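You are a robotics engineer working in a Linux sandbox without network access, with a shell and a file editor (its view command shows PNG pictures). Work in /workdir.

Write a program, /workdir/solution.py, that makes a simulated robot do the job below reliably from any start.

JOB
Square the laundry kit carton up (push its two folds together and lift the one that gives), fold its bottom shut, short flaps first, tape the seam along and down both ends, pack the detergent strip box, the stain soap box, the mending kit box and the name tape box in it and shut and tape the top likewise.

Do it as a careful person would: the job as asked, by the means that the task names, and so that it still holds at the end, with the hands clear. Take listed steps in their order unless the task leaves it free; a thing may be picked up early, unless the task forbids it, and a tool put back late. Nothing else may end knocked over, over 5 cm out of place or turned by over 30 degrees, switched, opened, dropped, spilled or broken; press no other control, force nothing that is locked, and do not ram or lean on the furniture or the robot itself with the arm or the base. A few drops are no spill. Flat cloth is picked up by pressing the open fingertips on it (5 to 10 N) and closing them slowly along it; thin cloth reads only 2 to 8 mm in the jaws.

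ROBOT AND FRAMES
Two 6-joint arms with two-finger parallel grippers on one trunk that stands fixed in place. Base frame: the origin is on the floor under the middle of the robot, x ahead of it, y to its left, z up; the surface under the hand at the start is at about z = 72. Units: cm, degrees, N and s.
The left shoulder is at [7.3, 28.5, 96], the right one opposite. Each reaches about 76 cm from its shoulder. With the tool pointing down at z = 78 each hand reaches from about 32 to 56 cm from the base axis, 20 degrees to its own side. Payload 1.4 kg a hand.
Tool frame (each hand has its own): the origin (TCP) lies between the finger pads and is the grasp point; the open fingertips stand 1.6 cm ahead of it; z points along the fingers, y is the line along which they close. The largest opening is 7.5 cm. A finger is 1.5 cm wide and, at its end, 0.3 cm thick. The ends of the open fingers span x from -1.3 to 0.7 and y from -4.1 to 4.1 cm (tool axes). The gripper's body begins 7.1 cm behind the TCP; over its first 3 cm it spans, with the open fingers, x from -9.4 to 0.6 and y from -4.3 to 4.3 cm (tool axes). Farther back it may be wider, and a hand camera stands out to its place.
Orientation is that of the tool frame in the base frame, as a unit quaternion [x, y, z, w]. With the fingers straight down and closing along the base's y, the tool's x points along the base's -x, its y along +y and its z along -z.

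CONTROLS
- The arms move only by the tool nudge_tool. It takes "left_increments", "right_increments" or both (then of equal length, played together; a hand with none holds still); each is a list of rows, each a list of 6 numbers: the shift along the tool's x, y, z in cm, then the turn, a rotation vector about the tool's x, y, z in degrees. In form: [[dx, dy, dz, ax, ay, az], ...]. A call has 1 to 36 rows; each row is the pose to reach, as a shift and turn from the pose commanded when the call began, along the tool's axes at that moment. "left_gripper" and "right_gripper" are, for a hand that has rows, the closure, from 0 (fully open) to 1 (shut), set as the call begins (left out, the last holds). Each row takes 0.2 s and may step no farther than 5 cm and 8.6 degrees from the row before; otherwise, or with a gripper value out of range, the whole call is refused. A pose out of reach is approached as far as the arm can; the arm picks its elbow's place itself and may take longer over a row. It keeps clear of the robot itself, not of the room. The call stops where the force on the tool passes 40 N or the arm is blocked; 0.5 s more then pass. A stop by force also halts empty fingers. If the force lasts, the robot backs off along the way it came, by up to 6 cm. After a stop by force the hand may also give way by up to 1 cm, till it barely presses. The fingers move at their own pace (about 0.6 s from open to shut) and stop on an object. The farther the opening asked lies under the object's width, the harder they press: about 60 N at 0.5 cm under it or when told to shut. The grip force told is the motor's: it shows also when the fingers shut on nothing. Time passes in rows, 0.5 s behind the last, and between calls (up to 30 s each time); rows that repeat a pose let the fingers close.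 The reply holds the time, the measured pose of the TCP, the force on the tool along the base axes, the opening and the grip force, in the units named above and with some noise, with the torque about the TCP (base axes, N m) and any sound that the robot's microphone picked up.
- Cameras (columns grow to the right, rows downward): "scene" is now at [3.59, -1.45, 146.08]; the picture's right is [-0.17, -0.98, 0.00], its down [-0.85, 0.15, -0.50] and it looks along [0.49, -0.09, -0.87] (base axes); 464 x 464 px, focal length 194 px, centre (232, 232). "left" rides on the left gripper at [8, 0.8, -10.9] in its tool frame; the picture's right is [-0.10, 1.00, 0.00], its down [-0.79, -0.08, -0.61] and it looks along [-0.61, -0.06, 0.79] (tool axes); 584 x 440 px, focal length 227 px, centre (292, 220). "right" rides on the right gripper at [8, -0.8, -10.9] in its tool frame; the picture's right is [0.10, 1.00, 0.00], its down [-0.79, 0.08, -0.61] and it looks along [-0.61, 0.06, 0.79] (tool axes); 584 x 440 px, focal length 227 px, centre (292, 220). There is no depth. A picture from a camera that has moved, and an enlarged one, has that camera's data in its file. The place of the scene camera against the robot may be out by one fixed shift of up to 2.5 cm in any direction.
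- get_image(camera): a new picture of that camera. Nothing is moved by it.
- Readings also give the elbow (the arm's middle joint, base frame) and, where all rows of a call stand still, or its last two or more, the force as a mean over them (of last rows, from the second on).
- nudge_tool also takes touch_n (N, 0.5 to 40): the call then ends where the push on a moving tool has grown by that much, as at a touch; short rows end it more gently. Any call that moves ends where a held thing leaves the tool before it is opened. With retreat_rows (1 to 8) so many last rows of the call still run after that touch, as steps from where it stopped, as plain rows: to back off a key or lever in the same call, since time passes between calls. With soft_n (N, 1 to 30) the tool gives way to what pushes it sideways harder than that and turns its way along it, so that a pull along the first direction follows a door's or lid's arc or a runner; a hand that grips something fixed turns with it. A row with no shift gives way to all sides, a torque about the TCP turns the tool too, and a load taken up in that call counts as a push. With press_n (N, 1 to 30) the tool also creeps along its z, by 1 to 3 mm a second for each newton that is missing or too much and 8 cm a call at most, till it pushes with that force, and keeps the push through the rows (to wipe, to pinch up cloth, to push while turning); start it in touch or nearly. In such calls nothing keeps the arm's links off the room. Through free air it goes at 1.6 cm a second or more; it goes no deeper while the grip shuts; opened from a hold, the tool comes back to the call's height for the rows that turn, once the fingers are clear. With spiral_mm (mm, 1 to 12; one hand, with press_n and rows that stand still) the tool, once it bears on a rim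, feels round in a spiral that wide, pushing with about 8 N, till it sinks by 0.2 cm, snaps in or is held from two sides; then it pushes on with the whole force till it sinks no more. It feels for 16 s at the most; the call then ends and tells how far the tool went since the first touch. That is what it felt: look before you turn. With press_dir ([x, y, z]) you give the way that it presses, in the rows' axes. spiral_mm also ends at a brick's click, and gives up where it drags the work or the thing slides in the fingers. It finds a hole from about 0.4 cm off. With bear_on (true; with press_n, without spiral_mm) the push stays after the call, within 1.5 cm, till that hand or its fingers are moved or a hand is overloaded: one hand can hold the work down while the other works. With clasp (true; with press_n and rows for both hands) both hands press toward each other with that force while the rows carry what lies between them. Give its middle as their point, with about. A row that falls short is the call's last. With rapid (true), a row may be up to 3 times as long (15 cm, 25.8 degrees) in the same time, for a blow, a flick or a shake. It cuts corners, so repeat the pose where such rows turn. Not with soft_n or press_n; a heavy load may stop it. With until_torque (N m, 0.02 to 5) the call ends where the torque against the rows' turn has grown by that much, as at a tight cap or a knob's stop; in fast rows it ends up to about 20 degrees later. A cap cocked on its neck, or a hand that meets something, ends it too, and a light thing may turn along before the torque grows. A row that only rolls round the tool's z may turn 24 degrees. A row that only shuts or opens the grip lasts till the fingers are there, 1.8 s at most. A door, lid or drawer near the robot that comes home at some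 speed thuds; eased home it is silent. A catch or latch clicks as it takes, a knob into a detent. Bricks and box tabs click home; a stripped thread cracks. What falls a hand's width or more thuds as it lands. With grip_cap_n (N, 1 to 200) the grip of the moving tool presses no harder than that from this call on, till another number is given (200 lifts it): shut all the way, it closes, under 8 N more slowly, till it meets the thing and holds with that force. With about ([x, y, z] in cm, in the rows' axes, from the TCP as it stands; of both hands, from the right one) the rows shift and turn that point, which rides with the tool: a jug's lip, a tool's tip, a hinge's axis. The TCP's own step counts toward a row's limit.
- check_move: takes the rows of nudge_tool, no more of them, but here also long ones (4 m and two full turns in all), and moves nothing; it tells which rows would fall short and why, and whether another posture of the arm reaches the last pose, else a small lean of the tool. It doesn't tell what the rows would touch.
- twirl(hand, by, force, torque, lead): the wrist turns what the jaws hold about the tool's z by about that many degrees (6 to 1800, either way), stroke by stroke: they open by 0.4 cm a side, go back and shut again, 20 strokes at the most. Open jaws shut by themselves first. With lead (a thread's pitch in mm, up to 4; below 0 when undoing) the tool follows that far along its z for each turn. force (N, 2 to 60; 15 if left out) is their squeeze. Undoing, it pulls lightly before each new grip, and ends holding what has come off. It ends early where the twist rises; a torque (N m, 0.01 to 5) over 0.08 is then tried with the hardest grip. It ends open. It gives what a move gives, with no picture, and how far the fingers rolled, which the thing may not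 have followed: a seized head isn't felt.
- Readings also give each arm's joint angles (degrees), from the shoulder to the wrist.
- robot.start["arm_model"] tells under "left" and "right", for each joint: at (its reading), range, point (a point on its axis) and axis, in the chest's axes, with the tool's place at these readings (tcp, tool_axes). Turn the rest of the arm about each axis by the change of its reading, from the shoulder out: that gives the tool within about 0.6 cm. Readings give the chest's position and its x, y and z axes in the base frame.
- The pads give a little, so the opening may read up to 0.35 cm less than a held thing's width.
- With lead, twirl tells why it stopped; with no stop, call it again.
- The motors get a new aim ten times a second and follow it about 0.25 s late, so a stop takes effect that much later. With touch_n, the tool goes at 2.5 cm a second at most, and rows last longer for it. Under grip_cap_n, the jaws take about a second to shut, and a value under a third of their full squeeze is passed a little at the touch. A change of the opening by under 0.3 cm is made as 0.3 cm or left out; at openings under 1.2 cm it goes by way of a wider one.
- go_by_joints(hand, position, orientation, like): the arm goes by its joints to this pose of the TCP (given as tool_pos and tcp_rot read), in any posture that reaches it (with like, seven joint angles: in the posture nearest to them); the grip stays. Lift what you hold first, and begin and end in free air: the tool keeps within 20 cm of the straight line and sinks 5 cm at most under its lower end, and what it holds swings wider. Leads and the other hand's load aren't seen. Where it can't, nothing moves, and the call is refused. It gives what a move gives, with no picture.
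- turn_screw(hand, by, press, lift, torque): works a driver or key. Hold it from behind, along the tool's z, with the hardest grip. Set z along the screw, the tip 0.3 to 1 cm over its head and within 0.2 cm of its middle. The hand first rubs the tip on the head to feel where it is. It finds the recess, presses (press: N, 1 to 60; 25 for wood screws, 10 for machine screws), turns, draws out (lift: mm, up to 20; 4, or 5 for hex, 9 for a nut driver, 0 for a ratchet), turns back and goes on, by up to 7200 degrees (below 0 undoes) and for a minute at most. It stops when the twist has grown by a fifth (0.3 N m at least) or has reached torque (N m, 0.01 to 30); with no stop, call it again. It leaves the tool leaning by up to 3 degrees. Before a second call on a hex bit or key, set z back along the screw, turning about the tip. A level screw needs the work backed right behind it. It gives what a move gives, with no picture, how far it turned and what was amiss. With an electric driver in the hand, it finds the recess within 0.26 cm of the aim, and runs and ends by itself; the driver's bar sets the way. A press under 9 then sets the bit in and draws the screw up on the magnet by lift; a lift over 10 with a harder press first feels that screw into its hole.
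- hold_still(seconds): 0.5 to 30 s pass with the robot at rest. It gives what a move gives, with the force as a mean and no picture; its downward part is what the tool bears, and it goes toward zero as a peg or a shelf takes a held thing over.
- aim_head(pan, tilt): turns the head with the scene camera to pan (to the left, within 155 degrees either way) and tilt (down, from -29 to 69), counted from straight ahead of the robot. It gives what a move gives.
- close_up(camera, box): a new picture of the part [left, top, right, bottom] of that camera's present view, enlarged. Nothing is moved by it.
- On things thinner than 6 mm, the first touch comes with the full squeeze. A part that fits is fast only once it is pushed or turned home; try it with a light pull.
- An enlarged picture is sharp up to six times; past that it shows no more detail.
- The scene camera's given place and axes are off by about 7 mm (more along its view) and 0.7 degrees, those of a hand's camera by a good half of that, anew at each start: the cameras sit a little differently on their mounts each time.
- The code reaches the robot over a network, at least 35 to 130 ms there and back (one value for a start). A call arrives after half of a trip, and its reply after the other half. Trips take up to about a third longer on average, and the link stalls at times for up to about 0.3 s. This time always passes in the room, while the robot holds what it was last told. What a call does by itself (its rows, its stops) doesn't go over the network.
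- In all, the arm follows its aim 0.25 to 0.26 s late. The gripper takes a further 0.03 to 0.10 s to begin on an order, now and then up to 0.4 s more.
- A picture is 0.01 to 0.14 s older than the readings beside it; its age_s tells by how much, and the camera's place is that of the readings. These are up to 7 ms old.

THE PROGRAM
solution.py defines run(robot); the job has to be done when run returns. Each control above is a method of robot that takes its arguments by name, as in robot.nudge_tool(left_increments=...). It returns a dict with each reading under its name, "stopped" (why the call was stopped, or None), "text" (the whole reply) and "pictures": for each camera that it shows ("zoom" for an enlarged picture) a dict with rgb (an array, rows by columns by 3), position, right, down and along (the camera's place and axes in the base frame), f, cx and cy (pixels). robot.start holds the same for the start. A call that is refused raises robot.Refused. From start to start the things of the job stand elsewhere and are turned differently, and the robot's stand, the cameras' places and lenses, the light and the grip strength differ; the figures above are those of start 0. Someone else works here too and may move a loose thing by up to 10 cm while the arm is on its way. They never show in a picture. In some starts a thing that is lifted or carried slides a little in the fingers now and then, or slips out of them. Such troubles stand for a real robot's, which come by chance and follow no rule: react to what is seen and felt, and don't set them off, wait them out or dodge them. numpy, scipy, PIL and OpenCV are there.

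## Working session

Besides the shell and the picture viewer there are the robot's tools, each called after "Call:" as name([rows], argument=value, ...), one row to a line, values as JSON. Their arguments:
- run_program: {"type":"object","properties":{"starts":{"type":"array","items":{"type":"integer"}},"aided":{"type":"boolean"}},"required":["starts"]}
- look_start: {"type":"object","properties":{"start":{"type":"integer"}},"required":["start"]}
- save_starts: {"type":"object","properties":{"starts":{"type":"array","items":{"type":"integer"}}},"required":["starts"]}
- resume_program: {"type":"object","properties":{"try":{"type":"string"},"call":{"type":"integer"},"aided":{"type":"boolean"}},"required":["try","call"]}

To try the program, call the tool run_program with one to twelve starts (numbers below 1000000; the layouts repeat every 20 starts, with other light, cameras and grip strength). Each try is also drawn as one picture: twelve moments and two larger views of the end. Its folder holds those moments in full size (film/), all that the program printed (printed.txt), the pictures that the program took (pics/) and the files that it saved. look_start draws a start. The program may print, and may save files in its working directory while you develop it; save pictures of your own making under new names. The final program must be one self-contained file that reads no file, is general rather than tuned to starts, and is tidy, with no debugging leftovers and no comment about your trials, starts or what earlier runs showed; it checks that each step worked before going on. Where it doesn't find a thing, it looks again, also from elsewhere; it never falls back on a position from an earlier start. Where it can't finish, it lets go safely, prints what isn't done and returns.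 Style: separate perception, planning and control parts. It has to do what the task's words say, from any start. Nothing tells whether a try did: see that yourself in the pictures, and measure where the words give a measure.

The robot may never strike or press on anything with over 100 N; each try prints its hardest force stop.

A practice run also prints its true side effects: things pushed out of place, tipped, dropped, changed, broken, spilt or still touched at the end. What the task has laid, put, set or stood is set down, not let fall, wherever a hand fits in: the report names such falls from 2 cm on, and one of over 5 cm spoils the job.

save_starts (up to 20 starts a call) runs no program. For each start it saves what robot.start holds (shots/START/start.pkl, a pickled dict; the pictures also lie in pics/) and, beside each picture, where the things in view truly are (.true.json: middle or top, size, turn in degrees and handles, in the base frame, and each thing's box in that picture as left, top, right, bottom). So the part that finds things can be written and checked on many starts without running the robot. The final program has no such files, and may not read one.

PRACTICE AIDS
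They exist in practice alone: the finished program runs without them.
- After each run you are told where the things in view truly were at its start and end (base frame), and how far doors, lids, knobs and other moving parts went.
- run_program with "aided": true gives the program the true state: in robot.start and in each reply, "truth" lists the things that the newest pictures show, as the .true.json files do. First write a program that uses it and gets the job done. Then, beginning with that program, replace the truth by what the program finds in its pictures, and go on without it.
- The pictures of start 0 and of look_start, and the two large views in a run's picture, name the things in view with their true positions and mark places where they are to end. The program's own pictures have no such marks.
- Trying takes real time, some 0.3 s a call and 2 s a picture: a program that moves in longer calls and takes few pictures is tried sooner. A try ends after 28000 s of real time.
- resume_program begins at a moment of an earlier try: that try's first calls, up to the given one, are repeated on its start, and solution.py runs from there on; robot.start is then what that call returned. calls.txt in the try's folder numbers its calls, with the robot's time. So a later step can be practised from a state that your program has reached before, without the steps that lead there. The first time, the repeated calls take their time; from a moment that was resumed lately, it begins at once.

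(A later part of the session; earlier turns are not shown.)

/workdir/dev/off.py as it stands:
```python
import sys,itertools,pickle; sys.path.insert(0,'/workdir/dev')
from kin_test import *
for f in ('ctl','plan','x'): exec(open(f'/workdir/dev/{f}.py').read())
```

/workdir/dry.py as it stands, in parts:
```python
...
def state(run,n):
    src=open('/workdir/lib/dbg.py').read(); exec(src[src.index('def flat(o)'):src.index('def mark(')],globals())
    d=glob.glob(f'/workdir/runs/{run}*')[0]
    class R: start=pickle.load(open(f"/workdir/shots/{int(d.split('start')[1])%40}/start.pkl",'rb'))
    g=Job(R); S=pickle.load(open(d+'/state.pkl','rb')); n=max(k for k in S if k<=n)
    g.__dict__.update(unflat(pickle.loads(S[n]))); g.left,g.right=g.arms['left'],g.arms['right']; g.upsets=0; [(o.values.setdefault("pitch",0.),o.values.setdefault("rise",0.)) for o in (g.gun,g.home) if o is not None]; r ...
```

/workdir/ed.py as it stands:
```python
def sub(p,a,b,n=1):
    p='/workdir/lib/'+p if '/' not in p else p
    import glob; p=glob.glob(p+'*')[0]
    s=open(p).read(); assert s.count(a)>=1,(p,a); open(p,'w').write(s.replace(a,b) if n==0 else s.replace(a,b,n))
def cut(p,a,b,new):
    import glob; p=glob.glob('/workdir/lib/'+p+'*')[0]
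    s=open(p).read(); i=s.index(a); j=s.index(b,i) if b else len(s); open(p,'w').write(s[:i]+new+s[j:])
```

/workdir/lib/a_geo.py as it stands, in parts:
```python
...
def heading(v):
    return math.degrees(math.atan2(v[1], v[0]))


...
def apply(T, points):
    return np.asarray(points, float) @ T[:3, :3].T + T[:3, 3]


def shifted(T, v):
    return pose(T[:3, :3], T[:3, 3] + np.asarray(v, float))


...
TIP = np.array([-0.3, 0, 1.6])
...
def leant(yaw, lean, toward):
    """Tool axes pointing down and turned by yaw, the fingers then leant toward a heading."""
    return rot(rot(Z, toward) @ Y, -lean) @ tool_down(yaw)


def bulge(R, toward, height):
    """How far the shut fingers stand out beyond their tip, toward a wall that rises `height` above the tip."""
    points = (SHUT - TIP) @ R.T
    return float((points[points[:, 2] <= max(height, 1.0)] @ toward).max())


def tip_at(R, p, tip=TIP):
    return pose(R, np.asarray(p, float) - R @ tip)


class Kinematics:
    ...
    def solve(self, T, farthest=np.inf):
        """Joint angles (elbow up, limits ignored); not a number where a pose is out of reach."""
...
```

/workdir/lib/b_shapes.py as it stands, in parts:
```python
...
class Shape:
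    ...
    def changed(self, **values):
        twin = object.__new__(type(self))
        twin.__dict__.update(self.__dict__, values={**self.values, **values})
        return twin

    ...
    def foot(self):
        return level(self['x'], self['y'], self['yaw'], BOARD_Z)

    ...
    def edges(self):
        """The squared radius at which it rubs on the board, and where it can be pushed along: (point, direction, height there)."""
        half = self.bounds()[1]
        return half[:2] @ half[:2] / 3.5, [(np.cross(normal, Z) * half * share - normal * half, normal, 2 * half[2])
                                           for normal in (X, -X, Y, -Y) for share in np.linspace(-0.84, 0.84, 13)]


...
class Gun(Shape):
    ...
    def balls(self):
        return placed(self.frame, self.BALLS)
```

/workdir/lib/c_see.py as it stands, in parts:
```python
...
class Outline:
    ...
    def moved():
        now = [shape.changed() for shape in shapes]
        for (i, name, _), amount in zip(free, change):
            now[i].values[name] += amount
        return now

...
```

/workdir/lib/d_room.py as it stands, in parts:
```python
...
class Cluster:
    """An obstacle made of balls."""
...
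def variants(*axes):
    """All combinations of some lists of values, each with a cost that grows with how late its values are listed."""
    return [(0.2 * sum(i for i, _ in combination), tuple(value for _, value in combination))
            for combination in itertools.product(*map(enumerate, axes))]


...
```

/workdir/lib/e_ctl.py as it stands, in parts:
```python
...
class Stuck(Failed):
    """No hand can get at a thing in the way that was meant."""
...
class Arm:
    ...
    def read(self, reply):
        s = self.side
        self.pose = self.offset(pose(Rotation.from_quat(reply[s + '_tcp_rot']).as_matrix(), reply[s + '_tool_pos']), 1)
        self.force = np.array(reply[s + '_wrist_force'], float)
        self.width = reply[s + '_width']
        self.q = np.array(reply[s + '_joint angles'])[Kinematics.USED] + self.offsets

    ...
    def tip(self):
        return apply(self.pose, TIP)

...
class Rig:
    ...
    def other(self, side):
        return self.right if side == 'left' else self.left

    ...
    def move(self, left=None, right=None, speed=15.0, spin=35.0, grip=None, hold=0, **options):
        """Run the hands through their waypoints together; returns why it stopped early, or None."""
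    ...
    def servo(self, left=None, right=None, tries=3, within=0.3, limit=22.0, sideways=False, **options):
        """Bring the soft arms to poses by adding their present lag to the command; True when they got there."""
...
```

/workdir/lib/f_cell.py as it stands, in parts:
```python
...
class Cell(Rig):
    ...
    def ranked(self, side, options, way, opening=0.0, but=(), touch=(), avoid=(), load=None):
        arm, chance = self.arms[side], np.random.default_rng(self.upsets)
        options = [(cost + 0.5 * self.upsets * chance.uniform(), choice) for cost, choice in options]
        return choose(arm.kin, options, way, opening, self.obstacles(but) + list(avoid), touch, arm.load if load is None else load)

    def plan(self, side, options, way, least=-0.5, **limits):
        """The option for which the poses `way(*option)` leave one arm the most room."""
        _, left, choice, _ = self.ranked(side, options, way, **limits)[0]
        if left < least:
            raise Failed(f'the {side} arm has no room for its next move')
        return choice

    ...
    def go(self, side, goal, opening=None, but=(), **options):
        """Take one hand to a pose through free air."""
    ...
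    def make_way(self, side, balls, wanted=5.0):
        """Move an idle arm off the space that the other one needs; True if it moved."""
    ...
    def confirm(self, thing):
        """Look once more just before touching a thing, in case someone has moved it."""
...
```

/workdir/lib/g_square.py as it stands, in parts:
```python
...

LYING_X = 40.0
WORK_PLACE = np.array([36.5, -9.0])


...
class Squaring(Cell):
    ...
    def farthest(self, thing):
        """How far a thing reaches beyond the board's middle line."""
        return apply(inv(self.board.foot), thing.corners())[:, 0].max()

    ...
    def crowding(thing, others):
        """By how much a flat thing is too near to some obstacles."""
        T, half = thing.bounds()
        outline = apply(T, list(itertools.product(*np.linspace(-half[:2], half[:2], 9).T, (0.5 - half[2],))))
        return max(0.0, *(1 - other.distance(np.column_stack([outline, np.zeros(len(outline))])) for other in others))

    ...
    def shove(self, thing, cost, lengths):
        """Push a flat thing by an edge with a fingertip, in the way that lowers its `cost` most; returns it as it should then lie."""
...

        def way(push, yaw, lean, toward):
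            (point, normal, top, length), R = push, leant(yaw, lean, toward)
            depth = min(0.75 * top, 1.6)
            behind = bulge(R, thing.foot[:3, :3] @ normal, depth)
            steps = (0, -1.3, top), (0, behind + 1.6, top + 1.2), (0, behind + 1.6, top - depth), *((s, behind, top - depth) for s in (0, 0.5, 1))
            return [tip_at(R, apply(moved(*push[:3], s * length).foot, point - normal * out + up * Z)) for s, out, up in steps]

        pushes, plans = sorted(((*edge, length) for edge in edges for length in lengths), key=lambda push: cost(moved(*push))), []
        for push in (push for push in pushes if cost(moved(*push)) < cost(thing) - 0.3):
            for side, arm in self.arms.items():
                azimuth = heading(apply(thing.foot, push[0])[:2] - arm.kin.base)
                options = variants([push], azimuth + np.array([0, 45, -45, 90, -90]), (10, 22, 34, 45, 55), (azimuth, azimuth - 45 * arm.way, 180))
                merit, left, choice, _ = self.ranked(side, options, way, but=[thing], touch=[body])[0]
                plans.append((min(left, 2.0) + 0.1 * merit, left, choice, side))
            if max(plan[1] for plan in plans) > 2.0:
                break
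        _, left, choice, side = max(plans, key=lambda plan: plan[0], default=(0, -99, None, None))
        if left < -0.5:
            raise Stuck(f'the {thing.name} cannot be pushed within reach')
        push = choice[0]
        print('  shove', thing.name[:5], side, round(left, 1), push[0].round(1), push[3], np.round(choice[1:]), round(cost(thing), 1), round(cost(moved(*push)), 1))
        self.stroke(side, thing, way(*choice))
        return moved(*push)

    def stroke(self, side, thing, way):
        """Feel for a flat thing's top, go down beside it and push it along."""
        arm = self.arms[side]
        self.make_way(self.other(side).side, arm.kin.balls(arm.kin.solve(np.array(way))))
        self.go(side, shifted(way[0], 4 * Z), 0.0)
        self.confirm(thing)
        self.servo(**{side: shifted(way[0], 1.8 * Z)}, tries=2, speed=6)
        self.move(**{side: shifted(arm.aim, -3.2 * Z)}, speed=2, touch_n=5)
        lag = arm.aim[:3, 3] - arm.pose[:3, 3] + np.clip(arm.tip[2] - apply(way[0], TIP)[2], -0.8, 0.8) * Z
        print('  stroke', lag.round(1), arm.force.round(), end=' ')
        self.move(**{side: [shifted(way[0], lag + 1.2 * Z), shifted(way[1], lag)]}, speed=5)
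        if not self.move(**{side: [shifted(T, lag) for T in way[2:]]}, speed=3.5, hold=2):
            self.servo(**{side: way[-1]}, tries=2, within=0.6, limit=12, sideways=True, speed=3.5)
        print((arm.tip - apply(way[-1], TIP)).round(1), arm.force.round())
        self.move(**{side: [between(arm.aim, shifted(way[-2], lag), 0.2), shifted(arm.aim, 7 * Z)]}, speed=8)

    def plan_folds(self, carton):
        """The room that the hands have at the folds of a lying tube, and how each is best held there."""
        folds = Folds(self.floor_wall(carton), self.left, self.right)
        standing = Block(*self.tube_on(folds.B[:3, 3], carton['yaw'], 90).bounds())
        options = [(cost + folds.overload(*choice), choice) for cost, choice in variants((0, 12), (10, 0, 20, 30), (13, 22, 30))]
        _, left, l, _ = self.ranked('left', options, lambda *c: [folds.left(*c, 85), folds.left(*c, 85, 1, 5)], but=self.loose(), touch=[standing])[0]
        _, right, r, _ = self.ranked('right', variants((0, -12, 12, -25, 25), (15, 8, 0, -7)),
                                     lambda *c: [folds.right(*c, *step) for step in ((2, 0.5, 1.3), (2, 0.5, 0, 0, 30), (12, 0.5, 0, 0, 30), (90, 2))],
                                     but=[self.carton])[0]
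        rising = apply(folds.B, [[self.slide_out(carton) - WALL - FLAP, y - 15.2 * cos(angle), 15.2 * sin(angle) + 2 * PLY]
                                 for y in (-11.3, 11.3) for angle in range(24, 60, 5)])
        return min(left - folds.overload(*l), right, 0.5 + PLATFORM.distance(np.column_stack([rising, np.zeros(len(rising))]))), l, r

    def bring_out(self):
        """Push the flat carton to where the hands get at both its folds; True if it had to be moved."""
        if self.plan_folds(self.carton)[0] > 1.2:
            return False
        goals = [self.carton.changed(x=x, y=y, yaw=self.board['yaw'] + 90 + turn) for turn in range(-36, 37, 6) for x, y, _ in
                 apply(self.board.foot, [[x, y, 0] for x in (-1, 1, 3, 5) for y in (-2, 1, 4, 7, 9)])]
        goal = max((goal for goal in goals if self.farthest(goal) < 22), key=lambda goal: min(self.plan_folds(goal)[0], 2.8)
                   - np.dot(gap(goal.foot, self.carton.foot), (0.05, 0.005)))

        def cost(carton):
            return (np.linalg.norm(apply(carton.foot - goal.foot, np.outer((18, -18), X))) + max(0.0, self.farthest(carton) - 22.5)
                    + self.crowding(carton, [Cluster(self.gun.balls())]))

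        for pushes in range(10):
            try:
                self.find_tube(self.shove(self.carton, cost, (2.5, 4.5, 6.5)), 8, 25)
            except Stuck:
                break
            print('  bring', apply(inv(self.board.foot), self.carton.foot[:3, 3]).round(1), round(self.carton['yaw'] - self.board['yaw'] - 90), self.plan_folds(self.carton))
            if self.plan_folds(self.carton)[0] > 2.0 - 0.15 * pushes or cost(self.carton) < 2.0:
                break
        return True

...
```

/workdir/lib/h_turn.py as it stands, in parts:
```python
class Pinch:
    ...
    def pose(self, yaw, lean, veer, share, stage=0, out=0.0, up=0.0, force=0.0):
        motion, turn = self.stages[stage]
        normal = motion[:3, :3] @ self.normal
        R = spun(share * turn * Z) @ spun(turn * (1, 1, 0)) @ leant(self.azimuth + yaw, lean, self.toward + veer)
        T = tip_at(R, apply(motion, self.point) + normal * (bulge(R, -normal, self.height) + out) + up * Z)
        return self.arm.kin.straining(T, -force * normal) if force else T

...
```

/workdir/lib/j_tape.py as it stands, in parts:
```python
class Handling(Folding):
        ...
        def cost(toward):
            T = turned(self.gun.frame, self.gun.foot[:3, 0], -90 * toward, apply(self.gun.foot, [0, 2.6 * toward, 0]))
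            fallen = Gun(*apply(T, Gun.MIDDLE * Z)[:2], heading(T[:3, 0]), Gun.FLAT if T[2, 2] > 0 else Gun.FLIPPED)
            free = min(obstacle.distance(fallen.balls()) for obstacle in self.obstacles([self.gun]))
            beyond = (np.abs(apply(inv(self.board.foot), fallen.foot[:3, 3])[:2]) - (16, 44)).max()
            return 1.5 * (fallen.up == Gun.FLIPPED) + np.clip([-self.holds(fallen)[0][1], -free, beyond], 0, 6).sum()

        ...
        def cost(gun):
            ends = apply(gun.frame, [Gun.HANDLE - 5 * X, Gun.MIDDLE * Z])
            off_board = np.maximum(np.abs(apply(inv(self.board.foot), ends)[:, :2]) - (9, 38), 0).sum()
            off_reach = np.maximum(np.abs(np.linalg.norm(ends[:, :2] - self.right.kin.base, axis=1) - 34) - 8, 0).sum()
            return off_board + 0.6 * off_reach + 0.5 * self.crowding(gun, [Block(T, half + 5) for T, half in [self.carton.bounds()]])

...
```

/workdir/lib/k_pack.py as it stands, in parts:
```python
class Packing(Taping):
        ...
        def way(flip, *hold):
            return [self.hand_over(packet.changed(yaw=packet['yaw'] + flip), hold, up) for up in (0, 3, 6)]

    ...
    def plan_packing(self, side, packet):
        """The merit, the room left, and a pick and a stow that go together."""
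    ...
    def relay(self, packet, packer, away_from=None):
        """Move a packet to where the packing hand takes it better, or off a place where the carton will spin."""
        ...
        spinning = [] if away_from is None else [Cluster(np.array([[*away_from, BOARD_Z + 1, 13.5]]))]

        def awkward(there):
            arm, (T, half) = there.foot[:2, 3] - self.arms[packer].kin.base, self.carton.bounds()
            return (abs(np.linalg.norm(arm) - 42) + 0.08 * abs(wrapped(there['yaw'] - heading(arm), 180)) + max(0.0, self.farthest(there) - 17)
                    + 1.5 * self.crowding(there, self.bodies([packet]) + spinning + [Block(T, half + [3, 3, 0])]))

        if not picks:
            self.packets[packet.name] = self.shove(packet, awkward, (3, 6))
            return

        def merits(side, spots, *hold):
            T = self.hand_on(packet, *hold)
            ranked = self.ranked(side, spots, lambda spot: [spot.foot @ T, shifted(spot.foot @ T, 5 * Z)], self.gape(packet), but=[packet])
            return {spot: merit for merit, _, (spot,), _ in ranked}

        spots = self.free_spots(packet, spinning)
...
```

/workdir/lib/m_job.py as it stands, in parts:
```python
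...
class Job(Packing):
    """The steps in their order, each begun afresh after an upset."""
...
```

```bash
cd /workdir; cp -r lib lib_bak22; cat > e1.py <<'EOF'
from ed import *
sub('b_', "for share in np.linspace(-0.84, 0.84, 13)]", "for share in np.linspace(-0.72, 0.72, 11)]")
cut('g_', "        def way(push, yaw, lean, toward):", "    def plan_folds", '''        def way(push, yaw, lean, toward):
            (point, normal, top, length), R = push, leant(yaw, lean, toward)
            depth = min(0.75 * top, 1.6)
            behind = bulge(R, thing.foot[:3, :3] @ normal, depth)
            steps = ((0, -1.3, top + 4), (0, -1.3, top), (0, behind + 1.6, top + 1.2), (0, behind + 1.6, top - depth),
                     *((s, behind, top - depth) for s in (0, 0.5, 1)), (0.9, behind, top + 4))
            return [tip_at(R, apply(moved(*push[:3], s * length).foot, point - normal * out + up * Z)) for s, out, up in steps]

        def wedging(push, *attitude):
            """The cost of a finger that leans over the thing, which would press it down rather than along."""
            return max(0.0, bulge(leant(*attitude), thing.foot[:3, :3] @ push[1], 1.6) - 2.3)

        pushes = [(*edge, length) for edge in edges for length in lengths]
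        gains, best = [0.4 * (cost(thing) - cost(moved(*push))) for push in pushes], (-99, None, None)
        for gain, push in sorted(zip(gains, pushes), key=lambda pair: -pair[0]):
            if gain < 0.12 or best[0] > gain + 1.3:
                break
            for side, arm in self.arms.items():
                azimuth = heading(apply(thing.foot, push[0])[:2] - arm.kin.base)
                options = variants([push], azimuth + np.array([0, 45, -45, 90, -90]), (10, 22, 34, 45, 55), (azimuth, azimuth - 45 * arm.way, 180))
                merit, left, choice, _ = self.ranked(side, [(price + wedging(*c), c) for price, c in options], way, but=[thing], touch=[body])[0]
                if left > -0.5:
                    best = max(best, (gain + min(left, 1.5) + 2 * min(left, 0) + 0.15 * (merit - left), side, choice, left), key=lambda plan: plan[0])
        _, side, choice = best[:3]
        if choice is None:
            raise Stuck(f'the {thing.name} cannot be pushed within reach')
        push = choice[0]
        print('  shove', thing.name[:5], side, round(best[3], 1), push[0].round(1), push[3], np.round(choice[1:]), round(cost(thing), 1), round(cost(moved(*push)), 1))
        self.stroke(side, thing, way(*choice))
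        return moved(*push)

    def stroke(self, side, thing, way):
        """Feel for a flat thing's top, go down beside it and push it along."""
        arm, (above, top, beside, low, *along, clear) = self.arms[side], way
        self.make_way(self.other(side).side, arm.kin.balls(arm.kin.solve(np.array(way))))
        self.go(side, above, 0.0)
        self.confirm(thing)
        self.servo(**{side: shifted(top, 1.8 * Z)}, tries=2, speed=6)
        self.move(**{side: shifted(arm.aim, -3.2 * Z)}, speed=2, touch_n=5)
        lag = arm.aim[:3, 3] - arm.pose[:3, 3] + np.clip(arm.tip[2] - apply(top, TIP)[2], -0.8, 0.8) * Z
        print('  stroke', lag.round(1), arm.force.round(), end=' ')
        self.move(**{side: [shifted(top, lag + 1.2 * Z), shifted(beside, lag)]}, speed=5)
        if self.move(**{side: shifted(low, lag)}, speed=2, touch_n=5):
            lag[2] = arm.aim[2, 3] - low[2, 3] + 0.15
        if self.move(**{side: [shifted(T, lag) for T in along]}, speed=3.5, hold=2):
            self.upsets += 1
        else:
            self.servo(**{side: shifted(along[-1], (arm.pose - along[-1])[2, 3] * Z)}, tries=2, within=0.6, limit=12, sideways=True, speed=3.5)
        print(round(lag[2], 1), (arm.tip - apply(along[-1], TIP)).round(1), arm.force.round())
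        back = (clear - along[-1])[:3, 3]
        self.move(**{side: [shifted(arm.aim, back * (1, 1, 0)), shifted(arm.aim, back + 1.5 * Z)]}, speed=8)

''')
sub('g_', """            return (np.linalg.norm(apply(carton.foot - goal.foot, np.outer((18, -18), X))) + max(0.0, self.farthest(carton) - 22.5)
                    + self.crowding(carton, [Cluster(self.gun.balls())]))""",
"""            nearer = max(0.0, (goal.foot - carton.foot)[:3, 3] @ self.board.foot[:3, 0] - 1)
            return (np.linalg.norm(apply(carton.foot - goal.foot, np.outer((18, -18), X))) + max(0.0, self.farthest(carton) - 22.5)
                    + nearer + self.crowding(carton, [Cluster(self.gun.balls())]))""")
sub('k_', "                    + 1.5 * self.crowding(there,", "                    + 3 * max(0.0, NEAREST_X - there['x']) + 1.5 * self.crowding(there,")
sub('k_', "self.shove(packet, awkward, (3, 6))", "self.shove(packet, awkward, (3, 6, 9))")
sub('g_', "LYING_X = 40.0\n", "LYING_X = 40.0\nNEAREST_X = 24.0  # nearer than this, the robot's body is in a hand's way\n")
EOF
python3 e1.py; cat > t4.py <<'EOF'
exec(open('/workdir/dry.py').read())
import time,sys
Job.stroke=lambda self,*a:None
g=state('139_start41',587); p=g.packets['name tape box']
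class Done(Exception): pass
def take(self,side,packet,*c): print('take',side,c); raise Done
Job.take=take
for k in range(6):
    t=time.time(); p=g.packets['name tape box']; print(np.round(list(p.values.values()),1), round(g.plan_packing('left',p)[1],1))
    try: g.relay(p,'left')
    except Done: break
    print(round(time.time()-t,1),'s')
for s,run in ((0,'139_start20'),(9,'139_start29'),(10,'139_start30')):
    g=state(run,30); t=time.time()
    def ft(self,e,*a): self.carton=e
    Job.find_tube=ft
    g.bring_out(); print(s,round(time.time()-t,1),'s')
EOF
timeout 550 python3 t4.py
```

```text
[ 19.4  25.3 -78.2] -2.5
  shove name  left -0.1 [-4.5 -0.5  0. ] 9 [ -2.  22. 180.] 46.5 21.8
1.3 s
[ 23.7  17.8 -41.3] 0.2
  relay name  left 1.5 (0, 0, 0, -8) [ 27.  23. -60.]
take left (0, 0, 0, -8)
  shove carto right 2.9 [ 13.4 -12.8   0. ] 6.5 [48. 34. 48.] 19.4 17.1
  bring [-3.8  0.8  0. ] 15 (np.float64(-2.2743300560424644), (0, 10, 22), (25, -7))
  shove carto right 1.2 [-18.6  -9.2   0. ] 6.5 [ 48.  10. 180.] 17.1 12.5
  bring [-5.3  4.6  0. ] 30 (np.float64(-0.8088828692512238), (0, 10, 13), (0, -7))
  shove carto left 3.1 [18.6  9.2  0. ] 2.5 [-58.  22. 180.] 12.5 12.0
  bring [-4.5  3.3  0. ] 36 (np.float64(-0.9595329415800116), (0, 10, 13), (0, -7))
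0 18.0 s
  shove carto right 1.6 [-18.6  -9.2   0. ] 6.5 [-86.  10.   4.] 13.4 4.8
  bring [-1.4  5.4  0. ] 14 (np.float64(1.2718699366728625), (0, 10, 22), (-25, -7))
  shove carto right 4.0 [-18.6  -9.2   0. ] 2.5 [ 62.  10. -28.] 4.8 2.1
  bring [-1.8  6.9  0. ] 20 (np.float64(2.35993195840594), (0, 10, 13), (-25, -7))
9 7.1 s
  shove carto right 1.2 [-18.6  -9.2   0. ] 6.5 [-86.  10.   4.] 13.4 4.8
  bring [-1.4  5.4  0. ] 14 (np.float64(1.10910064381906), (0, 10, 22), (-25, -7))
  shove carto right 4.0 [-18.6  -9.2   0. ] 2.5 [ 63.  10. -27.] 4.8 2.1
  bring [-1.8  6.9  0. ] 20 (np.float64(2.516300324124937), (0, 10, 22), (-25, -7))
10 7.6 s
```

```bash
cd /workdir; for r in 130_start20 134_start20 137_start20; do echo == $r; grep "shove carto\|bring\|folds\|^#.*square\|^#.*begin" runs/$r/log.txt | cut -c1-130 | head -14; done; cat > t4.py <<'EOF'
exec(open('/workdir/dry.py').read())
g=state('139_start20',30); self=g
print(g.board.values,g.carton.values,g.gun.values, [np.round(list(p.values.values())) for p in g.packets.values()])
for turn in (12,18,24,30,36,42,48):
    print(turn,*[' | '.join(' '.join(f"{g.plan_folds(g.carton.changed(**dict(zip('xy',apply(g.board.foot,[x,y,0]))),yaw=g.board['yaw']+90+turn))[0]:4.1f}" for y in (-2,1,4,7,10,13)) for x in (-5,-3,-1,1,3))])
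EOF
timeout 550 python3 t4.py; sed -n 1,30p top.py
```

```text
== 130_start20
#25 62s begin | 28,-27/41 2,0,0,0,0 
  shove carto left 3.7 [18.6 10.7  0. ] 6.5 [-52.  10. -97.] 10.0 5.5
  bring [-0.1 -1.5  0. ] 11 -1.1
  shove carto right 3.3 [-18.6 -10.7   0. ] 2.5 [ 40.  10. -50.] 5.5 3.8
  bring [-0.5 -1.5  0. ] 16 -0.2
  shove carto right 1.5 [ 0.  12.8  0. ] 2.5 [ 85.  55. 180.] 4.5 2.2
  bring [ 0.9 -1.4  0. ] 16 1.2
#149 296s square | 28,-28/61 2,0,0,0,0 thud
== 134_start20
#25 60s begin | 28,-27/41 2,0,0,0,0 
  shove carto right 2.9 [ 0.  12.8  0. ] 6.5 [ 89.  45. 180.] 12.1 6.4
  bring [ 4.8 -0.7  0. ] -1 (np.float64(-114.25), (0, 10, 13), (-25, 15))
  shove carto right 4.0 [18.6 10.7  0. ] 4.5 [29. 10. 29.] 6.5 2.7
  bring [ 5.7 -3.   0. ] 9 (np.float64(-0.631332660016086), (0, 30, 22), (-25, -7))
  folds -0.6 (0, 30, 22) (-25, -7)
  shove carto right 2.0 [-18.6  -7.1   0. ] 2.5 [-100.   22.  -55.] 2.2 1.6
  bring [ 5.3 -3.1  0. ] 8 (np.float64(-0.7318021928367148), (0, 30, 22), (-25, -7))
  folds -0.7 (0, 30, 22) (-25, -7)
  shove carto right 3.5 [-18.6  -5.4   0. ] 2.5 [ 34.  10. -56.] 2.1 1.7
  bring [ 5.1 -2.6  0. ] 11 (np.float64(-0.585629112144268), (0, 30, 22), (-25, -7))
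  folds -0.6 (0, 30, 22) (-25, -7)
#228 433s square | 29,-34/52 2,0,0,0,0 
== 137_start20
#25 63s begin | 28,-27/41 2,0,0,0,0 
  shove carto right 2.7 [ 13.  -12.8   0. ] 6.5 [ 3. 34.  3.] 19.3 15.3
  bring [-3.5  0.1  0. ] 12 (np.float64(-2.72185374110956), (0, 10, 22), (-12, -7))
  shove carto right 2.3 [-18.6  -8.9   0. ] 4.5 [ 44.  10. 180.] 16.8 11.5
  bring [-4.6  0.8  0. ] 24 (np.float64(-2.2743300560424644), (0, 10, 13), (-12, -7))
  shove carto right 3.5 [-18.6  -3.6   0. ] 6.5 [ 49.  22. 180.] 13.8 10.2
  bring [-6.8  4.   0. ] 32 (np.float64(-0.3022233022498), (0, 10, 13), (0, -7))
  shove carto left 0.6 [15.6 12.8  0. ] 2.5 [-113.   45.  180.] 11.0 10.5
  bring [-6.3  4.   0. ] 26 (np.float64(-0.7291062277443303), (0, 10, 13), (-12, -7))
  shove carto right 4.0 [-18.6  -8.9   0. ] 2.5 [ 62.  10. -28.] 11.2 10.2
  bring [-6.7  4.6  0. ] 31 (np.float64(-0.023813191101870856), (0, 10, 13), (0, -7))
  shove carto left 0.7 [13.  12.8  0. ] 2.5 [-115.   45.  180.] 10.5 10.0
  bring [-6.1  4.4  0. ] 24 (np.float64(-0.7291062277443303), (0, 10, 13), (0, -7))
  shove carto right 4.0 [-18.6 -10.7   0. ] 4.5 [ 62.  10. -28.] 11.0 9.6
{'x': np.float64(27.608076187533918), 'y': np.float64(-28.26564051311207), 'yaw': np.float64(-49.10202433918968)} {'x': np.float64(27.90822040089082), 'y': np.float64(-26.84583108860576), 'yaw': np.float64(40.557991359602745), 'spread': 2, 'short+': 0.0, 'long+': 0.0, 'short-': 0.0, 'long-': 0.0, 'foot short+': 0.0, 'foot long+': 0.0, 'foot short-': 0.0, 'foot long-': 0.0} {'x': np.float64(6.0719581806069876), 'y': np.float64(-52.269766089791354), 'yaw': np.float64(-48.28014951150147), 'pitch': 0.0, 'rise': 0.0} [array([ 50., -19., -49.]), array([ 59.,  -8., -80.]), array([  43.,   -7., -129.]), array([  51.,    5., -121.])]
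12 -5.6 -4.3 -3.1 -2.8 -0.8 -0.2 | -4.1 -2.3 -1.4 -1.2 -0.8 -0.1 | -2.9 -2.3 -1.6 -0.8 -0.1  0.8 | -2.3 -2.3 -1.8 -0.6  0.2  2.0 | -2.3 -2.3 -1.9 -0.3  1.2  2.0
18 -4.8 -2.4 -1.9 -1.0 -0.2  1.0 | -2.9 -2.3 -1.5 -0.8  0.9  1.0 | -2.3 -2.3 -1.9  0.0  1.0  1.6 | -2.3 -2.3 -1.9 -0.4  1.0  2.4 | -2.3 -2.3 -1.9  0.0  2.0  2.4
24 -3.0 -2.3 -1.0 -0.8  0.8  2.5 | -2.3 -2.3 -1.5  0.0  2.0  2.5 | -2.3 -2.3 -1.9 -0.1  1.9  2.5 | -2.3 -2.3 -2.0 -0.3  1.7  2.5 | -2.3 -2.3 -1.0  0.7  2.5  2.4
30 -2.3 -2.3 -0.8  0.1  2.1  2.4 | -2.3 -2.3 -1.3  0.5  2.4  2.4 | -2.3 -2.3 -1.9  0.1  2.2  2.4 | -2.2 -2.3 -1.2  0.6  2.5  2.5 | -1.3 -1.9 -0.6  1.0  2.4  2.5
36 -2.3 -2.3 -0.8  1.4  2.5  2.5 | -2.3 -2.3 -0.8  1.2  2.5  2.5 | -2.0 -2.3 -1.3  0.7  2.5  2.5 | -1.3 -2.0 -0.2  0.8  2.5  2.5 | -0.6 -1.3 -0.4  0.7  1.3  1.3
42 -2.3 -1.6  0.5  2.2  2.5  2.5 | -1.7 -2.1 -0.1  1.7  2.5  2.5 | -1.5 -2.0  0.1  1.6  2.5  2.5 | -0.5 -1.2  0.0  0.8  1.9  1.9 | -0.1 -1.6 -1.0  0.0  0.0  0.0
48 -3.0 -1.7  0.6  2.8  2.5  2.5 | -2.7 -1.0  1.0  2.0  2.5  2.5 | -2.3 -0.4 -0.2  1.1  1.9  2.5 | -1.0 -1.1 -0.4  0.5  0.7  0.7 | -1.4 -1.4 -1.2 -1.2 -1.2 -1.2
def topview(g,extra=(),size=560,marks=()):
    im=np.full((size,size,3),255,np.uint8); k=size/125
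    P=lambda p:(int((45-p[1])*k),int((95-p[0])*k))
    def poly(pts,c,t=1): cv2.polylines(im,[np.array([P(p) for p in pts])],True,c,t,cv2.LINE_AA)
    def box(T,h,c,t=1):
        pts=apply(T,CORNERS*h)[:,:2].astype(np.float32); poly(cv2.convexHull(pts)[:,0],c,t)
    for x in range(-20,100,10): cv2.line(im,P((x,45)),P((x,-80)),(235,235,235)); cv2.putText(im,str(x),(0,P((x,0))[1]),0,.35,(0,0,0))
    for y in range(-80,50,10): cv2.line(im,P((95,y)),P((-30,y)),(235,235,235)); cv2.putText(im,str(y),(P((0,y))[0],size-3),0,.35,(0,0,0))
    box(g.board.foot,[17,44,0],(0,0,0)); box(PLATFORM.T,PLATFORM.half,(120,120,120),2)
    poly(apply(g.board.foot,[[19.5,34,0],[19.5,-34,0]]),(0,160,0))
    for a in g.arms.values():
        for r in (30,46.5,57.5): cv2.circle(im,P(a.kin.base),int(r*k),(255,200,200) if a.side=='left' else (200,200,255),1,cv2.LINE_AA)
        cv2.circle(im,P(a.kin.base),int(6*k),(0,0,0),1)
    for t,c in [(t,(30,90,160)) for t in g.loose()]+[(t,(200,0,200)) for t in extra]:
        if isinstance(t,Gun):
            for b in t.balls(): cv2.circle(im,P(b),int(b[3]*k),c,1,cv2.LINE_AA)
        else:
            for T,h in zip(*t.parts()): box(T,h,c)
    for m in marks: cv2.circle(im,P(m),3,(0,0,255),-1)
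    return im
def rotated(s,cls=None):
    g=layout(s,cls or Job)
    if s in (0,9,10): g.gun=Gun(*apply(g.board.foot,[4.05,-32.05,0])[:2],g.board['yaw'])
    g.carton=g.carton.changed(spread=2)
    if s==16: x,y,_=apply(g.board.foot,[4.2,4,0]); g.carton=Carton(x,y,g.board['yaw']+105,'lying',spread=2)
    return g
```

```bash
cd /workdir; for r in 130_start20 134_start20 137_start20; do tail -1 runs/$r/log.txt | cut -c1-120; done; cat > e1.py <<'EOF'
from ed import *
cut('g_', "        goals = [self.carton.changed(x=x, y=y, yaw=self.board['yaw'] + 90 + turn)", "        for pushes in range(10):", '''        goals = [self.carton.changed(x=x, y=y, yaw=self.board['yaw'] + 90 + turn) for turn in range(-36, 49, 6) for x, y, _ in
                 apply(self.board.foot, [[x, y, 0] for x in (-5, -2, 1, 4) for y in range(-2, 15, 3)])]
        goals = [goal for goal in goals if self.farthest(goal) < 22]
        frames, lacks = np.array([goal.foot for goal in goals]), np.array([max(0.0, 2.4 - self.plan_folds(goal)[0]) for goal in goals])

        def cost(carton):
            distances = np.linalg.norm((frames - carton.foot) @ [[18, -18], [0, 0], [0, 0], [1, 1]], axis=(1, 2))
            return (distances + 6 * lacks).min() + max(0.0, self.farthest(carton) - 22.5) + self.crowding(carton, [Cluster(self.gun.balls())])

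''')
sub('g_', "> 2.0 - 0.15 * pushes or cost(self.carton) < 2.0:", "> 2.0 - 0.15 * pushes:")
EOF
python3 e1.py; cat > t4.py <<'EOF'
exec(open('/workdir/dry.py').read())
import time,sys
Job.stroke=lambda self,*a:None
rng=np.random.default_rng(0)
for s,run in ((0,'139_start20'),(0,'137_start20'),(0,'134_start20'),(9,'139_start29'),(10,'139_start30')):
    g=state(run,30); t=time.time()
    def ft(self,e,*a):
        c=self.carton; k=rng.uniform(.6,1.)
        self.carton=e.changed(x=c['x']+k*(e['x']-c['x'])+rng.normal()*.5,y=c['y']+k*(e['y']-c['y'])+rng.normal()*.5,yaw=c['yaw']+rng.uniform(.7,1.3)*(e['yaw']-c['yaw']))
    Job.find_tube=ft
    g.bring_out(); print(s,round(time.time()-t,1),'s')
EOF
timeout 550 python3 t4.py
```

```text
Stopped: the carton cannot be pushed within reach. Not done: square the carton up; stand it on its top flaps; fold the b
Stopped: the carton cannot be pushed within reach. Not done: square the carton up; stand it on its top flaps; fold the b
Stopped: it went wrong too often. Not done: pack the four boxes; fold the top shut; tape the top; put the tape gun back.
  shove carto right 2.9 [ 13.4 -12.8   0. ] 6.5 [48. 34. 48.] 16.4 14.8
  bring [-3.6  1.   0. ] 11 (np.float64(-3.3172428953828685), (0, 10, 22), (25, -7))
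  shove carto right 0.0 [-18.6  -7.3   0. ] 6.5 [  0.  10. 180.] 15.5 8.1
  bring [-5.3  5.7  0. ] 26 (np.float64(-0.8088177691576164), (0, 10, 13), (0, -7))
  shove carto right 4.0 [-18.6  -7.3   0. ] 4.5 [ 64.  10. 180.] 7.4 3.5
  bring [-6.9  7.4  0. ] 33 (np.float64(-0.08225953146569354), (0, 10, 13), (-25, -7))
  shove carto left 1.6 [18.6  9.2  0. ] 4.5 [-56.  22. 180.] 4.8 3.4
  bring [-4.8  4.8  0. ] 41 (np.float64(0.8909747891758428), (12, 0, 13), (-25, -7))
  shove carto right 3.0 [-18.6  -9.2   0. ] 2.5 [ 24.  22. -21.] 4.4 2.1
  bring [-6.1  5.9  0. ] 47 (np.float64(1.8139979954596166), (0, 0, 13), (0, -7))
0 23.1 s
  shove carto right 2.8 [ 13.4 -12.8   0. ] 6.5 [48. 34. 48.] 16.4 14.8
  bring [-1.9  1.3  0. ] 16 (np.float64(-2.2743300560424644), (0, 10, 13), (12, -7))
  shove carto right 1.8 [-18.6  -7.3   0. ] 6.5 [ 48.  10. 180.] 13.7 6.7
  bring [-3.2  4.8  0. ] 34 (np.float64(-0.5851291952759059), (0, 10, 13), (-25, -7))
  shove carto right 2.6 [-18.6  -9.2   0. ] 4.5 [-71.  34. -26.] 6.6 1.6
  bring [-4.3  6.4  0. ] 44 (np.float64(2.0355485459401357), (0, 10, 13), (0, -7))
0 17.9 s
  shove carto right 2.8 [ 13.4 -12.8   0. ] 6.5 [48. 34. 48.] 16.5 14.8
  bring [-2.7  1.1  0. ] 13 (np.float64(-2.2743300560424644), (0, 10, 22), (25, -7))
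  shove carto right 0.1 [-18.6  -3.7   0. ] 6.5 [-45.  22. 180.] 14.3 6.7
  bring [-4.5  5.8  0. ] 21 (np.float64(-0.8088071733597275), (0, 10, 13), (0, -7))
  shove carto right 3.5 [-18.6  -9.2   0. ] 6.5 [ 62.  10. -28.] 7.8 2.2
  bring [-6.1  9.8  0. ] 35 (np.float64(2.4021204537016736), (0, 10, 13), (-25, -7))
0 18.6 s
  shove carto right 1.6 [-18.6  -9.2   0. ] 6.5 [-86.  10.   4.] 12.3 3.7
  bring [-1.9  4.8  0. ] 16 (np.float64(0.8698019701918793), (0, 10, 22), (-25, -7))
  shove carto right 4.0 [-18.6  -9.2   0. ] 2.5 [ 61.  10. -29.] 4.0 1.6
  bring [-1.8  6.4  0. ] 20 (np.float64(2.407115512020785), (0, 10, 13), (-25, -7))
9 12.8 s
  shove carto right 1.2 [-18.6  -9.2   0. ] 6.5 [-86.  10.   4.] 13.3 4.8
  bring [-0.6  5.   0. ] 11 (np.float64(0.4576030252478289), (0, 20, 22), (-25, -7))
  shove carto right 4.0 [-18.6  -5.5   0. ] 6.5 [ 61.  10. 180.] 6.4 1.0
  bring [-1.2  8.8  0. ] 20 (np.float64(2.5162181823838514), (0, 10, 22), (-12, -7))
10 11.9 s
```

```bash
cd /workdir; grep -n "^def scan" -A22 lib/c_see.py; grep -n "^def quality" -A22 lib/c_see.py; grep -n "def find_gun" -A32 lib/j_tape.py; cat off.py | head -40; grep -n "not lie\|taped\|lid" runs/139_start30/log.txt | cut -c1-120; grep -n "^#[0-9]* [0-9]*s" runs/139_start30/log.txt | cut -c1-150 | tail -8
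```

```text
318:def scan(shape, name, values, views, part=None, board=None):
319-    """The shape with that value of one parameter which the views bear out best; it may be judged by one part alone."""
320-    tries = [shape.changed(**{name: value}) for value in values]
321-    sums = [agreement(each, views, 0.35, spacing=1.0, parts=part and [part]) for each in tries]
322-    merit = np.array([total[0] - 0.4 * count[0] for total, count in sums])
323-    if part:
324-        merit -= sum(unexplained(tries, part, view, board) for view in views)
325-    return tries[int(np.argmax(merit))]
326-
327-
328-def taped(lid, views):
329-    """For points along the far part of a shut lid's seam: whether they are seen, and a band unlike the card on them."""
330-    points = np.array([[[x, y, PLY] for y in (-0.9, 0.9, -5.8, -4.6, 4.6, 5.8)] for x in np.linspace(5.4, 10.2, 9)])
331-    seen, banded = np.zeros((2, len(points)), bool)
332-    for view in views:
333-        lab = cv2.cvtColor(cv2.GaussianBlur(view.rgb, (0, 0), 1), cv2.COLOR_RGB2LAB)
334-        for aside in (-0.9, 0, 0.9):
335-            places = apply(lid, points + aside * Y)
336-            colours, shown = view.look_up(lab, view.project(places)) * [0.4, 1, 1], view.shows(places)
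337-            contrast = np.linalg.norm(colours[:, :2, None] - colours[:, None, 2:], axis=-1).min(1)
338-            judged = shown[:, :2].all(1) & (shown[:, 2:].sum(1) > 1)
339-            seen |= judged
340-            banded |= judged & ((contrast > 5) | ~shown[:, 2:]).all(1)
220:def quality(shape, views, within=0.25, others=(), parts=None):
221-    """The mean evidence for a shape where it stands."""
222-    total, count = agreement(shape, views, within, others=others, spacing=1.0, parts=parts)
223-    return float(total[0] / (count[0] + 8))
224-
225-
226-def search(shape, views, span, turn, step, within=None, others=(), keep=1):
227-    """The likeliest places for a shape within `span` cm (along its own x and y) and `turn` degrees of where it is."""
228-    axes = [np.linspace(-s, s, 2 * math.ceil(s / step) + 1) for s in np.broadcast_to(span, 2)]
229-    shifts = np.stack([*np.meshgrid(*axes), np.zeros((len(axes[1]), len(axes[0])))], -1).reshape(-1, 3) @ shape.foot[:3, :3].T
230-    radius = np.linalg.norm(shape.bounds()[1][:2])
231-    yaws = shape['yaw'] + np.linspace(-turn, turn, 2 * math.ceil(math.radians(turn) * radius / step / 1.5) + 1)
232-    merit = []
233-    for yaw in yaws:
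234-        total, count = agreement(shape.changed(yaw=yaw), views, within or 0.7 * step, shifts, others, 2.0)
235-        merit.append(total - 0.35 * count)
236-    merit, found = np.array(merit), []
237-    for _ in range(keep):
238-        i, j = np.unravel_index(np.argmax(merit), merit.shape)
239-        found.append(shape.changed(x=shape['x'] + shifts[j, 0], y=shape['y'] + shifts[j, 1], yaw=yaws[i]))
240-        near = np.hypot(np.radians(yaws - yaws[i])[:, None] * radius / 1.5, np.linalg.norm(shifts - shifts[j], axis=1))
241-        merit[near < 2.5 * step] = -np.inf
242-    return found
42:    def find_gun(self):
43-        """Find the gun near where it was last known, however it has come to rest."""
44-        views = []
45-        for attempt in range(6):
46-            last, (T, half) = self.gun, self.gun.bounds()
47-            points = apply(T, CORNERS * (half + np.array([2, 3, 0]) * (1 + 2 * attempt)))
48-            taken = [view.posture for view in views if view.camera == 'right']
49-            fresh = self.look_from('right', points, unlike=taken, near=22 + 3 * attempt, far=38 + 4 * attempt), self.overview(points, 12)
50-            views = views[-2:] + [view for view in fresh if view is not None]
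51-            fits = [self.fit_gun(Gun(last['x'], last['y'], last['yaw'], last.up), views, 12, 30)]
52-            if fits[0][1] < 0.7:
53-                fits += [self.fit_gun(Gun(last['x'], last['y'], 0, up), views, 20 + 5 * attempt, 180) for up in Gun.STANCES]
54-            found, rating = max(fits, key=lambda fit: fit[1])
55-            if rating > 0.42:
56-                self.gun = found
57-            again = attempt > 1 and rating > 0.42 and np.less(gap(found.frame, last.frame), (1.5, 10)).all()
58-            if again or rating > 0.7 - 0.05 * attempt:
59-                return
60-        raise Failed('the tape gun is not found')
61-
62-    def jaws(self, gun, hold):
63-        """How wide the fingers open for a hold on the handle or across the roll, and how wide they read on it."""
64-        return (OPEN, 5.2) if hold[0, 3] > -5 else (6.0, 3.4 if gun.on_edge else 2.2)
65-
66-    def take_gun(self, hold, tilt=0.0):
67-        arm, T, (opening, width) = self.right, self.reaching(self.gun, hold, tilt), self.jaws(self.gun, hold)
68-        self.go('right', shifted(T, 8 * Z), opening)
69-        self.confirm(self.gun)
70-        self.servo(right=shifted(T, (6.5 if opening == OPEN else 3) * Z), tries=1, speed=10)
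71-        self.servo(right=T, tries=2, speed=6)
72-        self.move(right=arm.aim, grip={'right': 0.0}, hold=4)
73-        print('  width', arm.width, arm.force.round())
74-        if not -0.6 < arm.width - width < 1.1 or arm.pose[2, 3] > T[2, 3] + 2:
import pickle,sys,glob,json,time,os
for f in ('a_','b_','c_','d_','e_','f_'): exec(open(glob.glob(f'/workdir/lib/{f}*.py')[0]).read())
np.set_printoptions(precision=2,suppress=True,linewidth=170)
_d=pickle.load(open('/workdir/shots/1/start.pkl','rb'))
K={s:Kinematics(_d['arm_model'][s],np.array(_d['chest position'])) for s in ('left','right')}
def load(name):
    d=pickle.load(open(name+'.pkl','rb')); d['pic']['rgb']=cv2.imread(name+'.png')[...,::-1]
    v=View(d['pic'],(),d['T']); v.clear=np.unpackbits(d['clear'])[:v.clear.size].reshape(v.clear.shape); v.d=d; v.camera=d['cam']; v.posture=d['posture']; return v
def draw(v,shapes,T=None,scale=1):
    im=v.rgb.copy(); im[v.clear==0]=im[v.clear==0]//2+np.array([60,0,60],np.uint8); old=v.T
    im=cv2.resize(im,None,fx=scale,fy=scale,interpolation=cv2.INTER_CUBIC)
    if T is not None: v.T=T
    for i,s in enumerate(shapes):
        l=Outline(s,v,shapes[:i]+shapes[i+1:])
        for p in l.pixels: cv2.circle(im,tuple(int(x) for x in ((p+.5)*scale-.5)*16),20,(0,255,0),-1,cv2.LINE_AA,4)
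    v.T=old; return im
def sheet(ims,cols,out='/workdir/v/m.png'):
    h=max(i.shape[0] for i in ims); w=max(i.shape[1] for i in ims); M=np.zeros((h*((len(ims)+cols-1)//cols),w*cols,3),np.uint8)
    for j,i in enumerate(ims): M[h*(j//cols):h*(j//cols)+i.shape[0],w*(j%cols):w*(j%cols)+i.shape[1]]=i
    cv2.imwrite(out,M[...,::-1])
127:  lid [ 3.1  -0.01] ['rip', 'rip, rip, rip, rip']
128:the tape does not lie as it should; trying again
152:  lid [ 3.82 -0.06] ['rip', 'rip, rip, rip, rip']
153:the tape does not lie as it should; trying again
174:  lid [ 3.66 -0.04] ['rip', 'rip, rip, rip']
175:  taped 9 9
199:  lid [3.45 0.01] ['rip', 'rip', 'rip, rip, rip']
200:the tape does not lie as it should; trying again
221:  lid [ 3.65 -0.05] ['rip', 'rip, rip, rip']
222:the tape does not lie as it should; trying again
246:  lid [ 3.54 -0.09] ['rip', 'rip, rip, rip']
247:the tape does not lie as it should; trying again
283:  lid [3.46 0.02] ['rip', 'rip', 'rip, rip']
284:the tape does not lie as it should; trying again
308:  lid [ 3.8 -0.1] ['rip', 'rip, rip, rip']
309:  taped 9 9
433:  lid [2.48 0.1 ] ['rip', 'rip, rip, rip']
440:  taped 9 9
464:  lid [3.57 0.33] ['rip', 'rip, rip, rip']
465:  taped 9 9
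331:#1007 2485s pack 30,-26,78/-27 Bt=-8 Ft=-9 Lt=-22 Rb=90 | 30,-26/-29 90,-30,-18,-29,-21 
372:#1118 2692s pack 30,-26,78/-27 | 31,-27/-28 90,-30,-18,-29,-21 
378:#1139 2736s pack 30,-26,78/-27 | 31,-27/-28 90,-30,-18,-29,-21 
383:#1160 2777s pack 30,-26,78/-27 | 31,-27/-28 90,-30,-18,-29,-21 
394:#1559 3701s <lambd 35,-14,78/1 Bt=53 Ft=53 Lt=100 Rt=89 | 35,-14/-2 90,90,53,90,52 
441:#1649 3915s tape_e 38,-12,78/-63 Bt=90 Ft=90 | 39,-12/-65 90,90,90,90,90 rip snap
466:#1744 4112s tape_e 38,-13,78/-61 Lb=99 | 38,-13/-63 90,90,90,90,90 rip snap
519:#1991 4523s finish 38,-13,78/-61 | 38,-13/-63 90,90,90,90,90 
```

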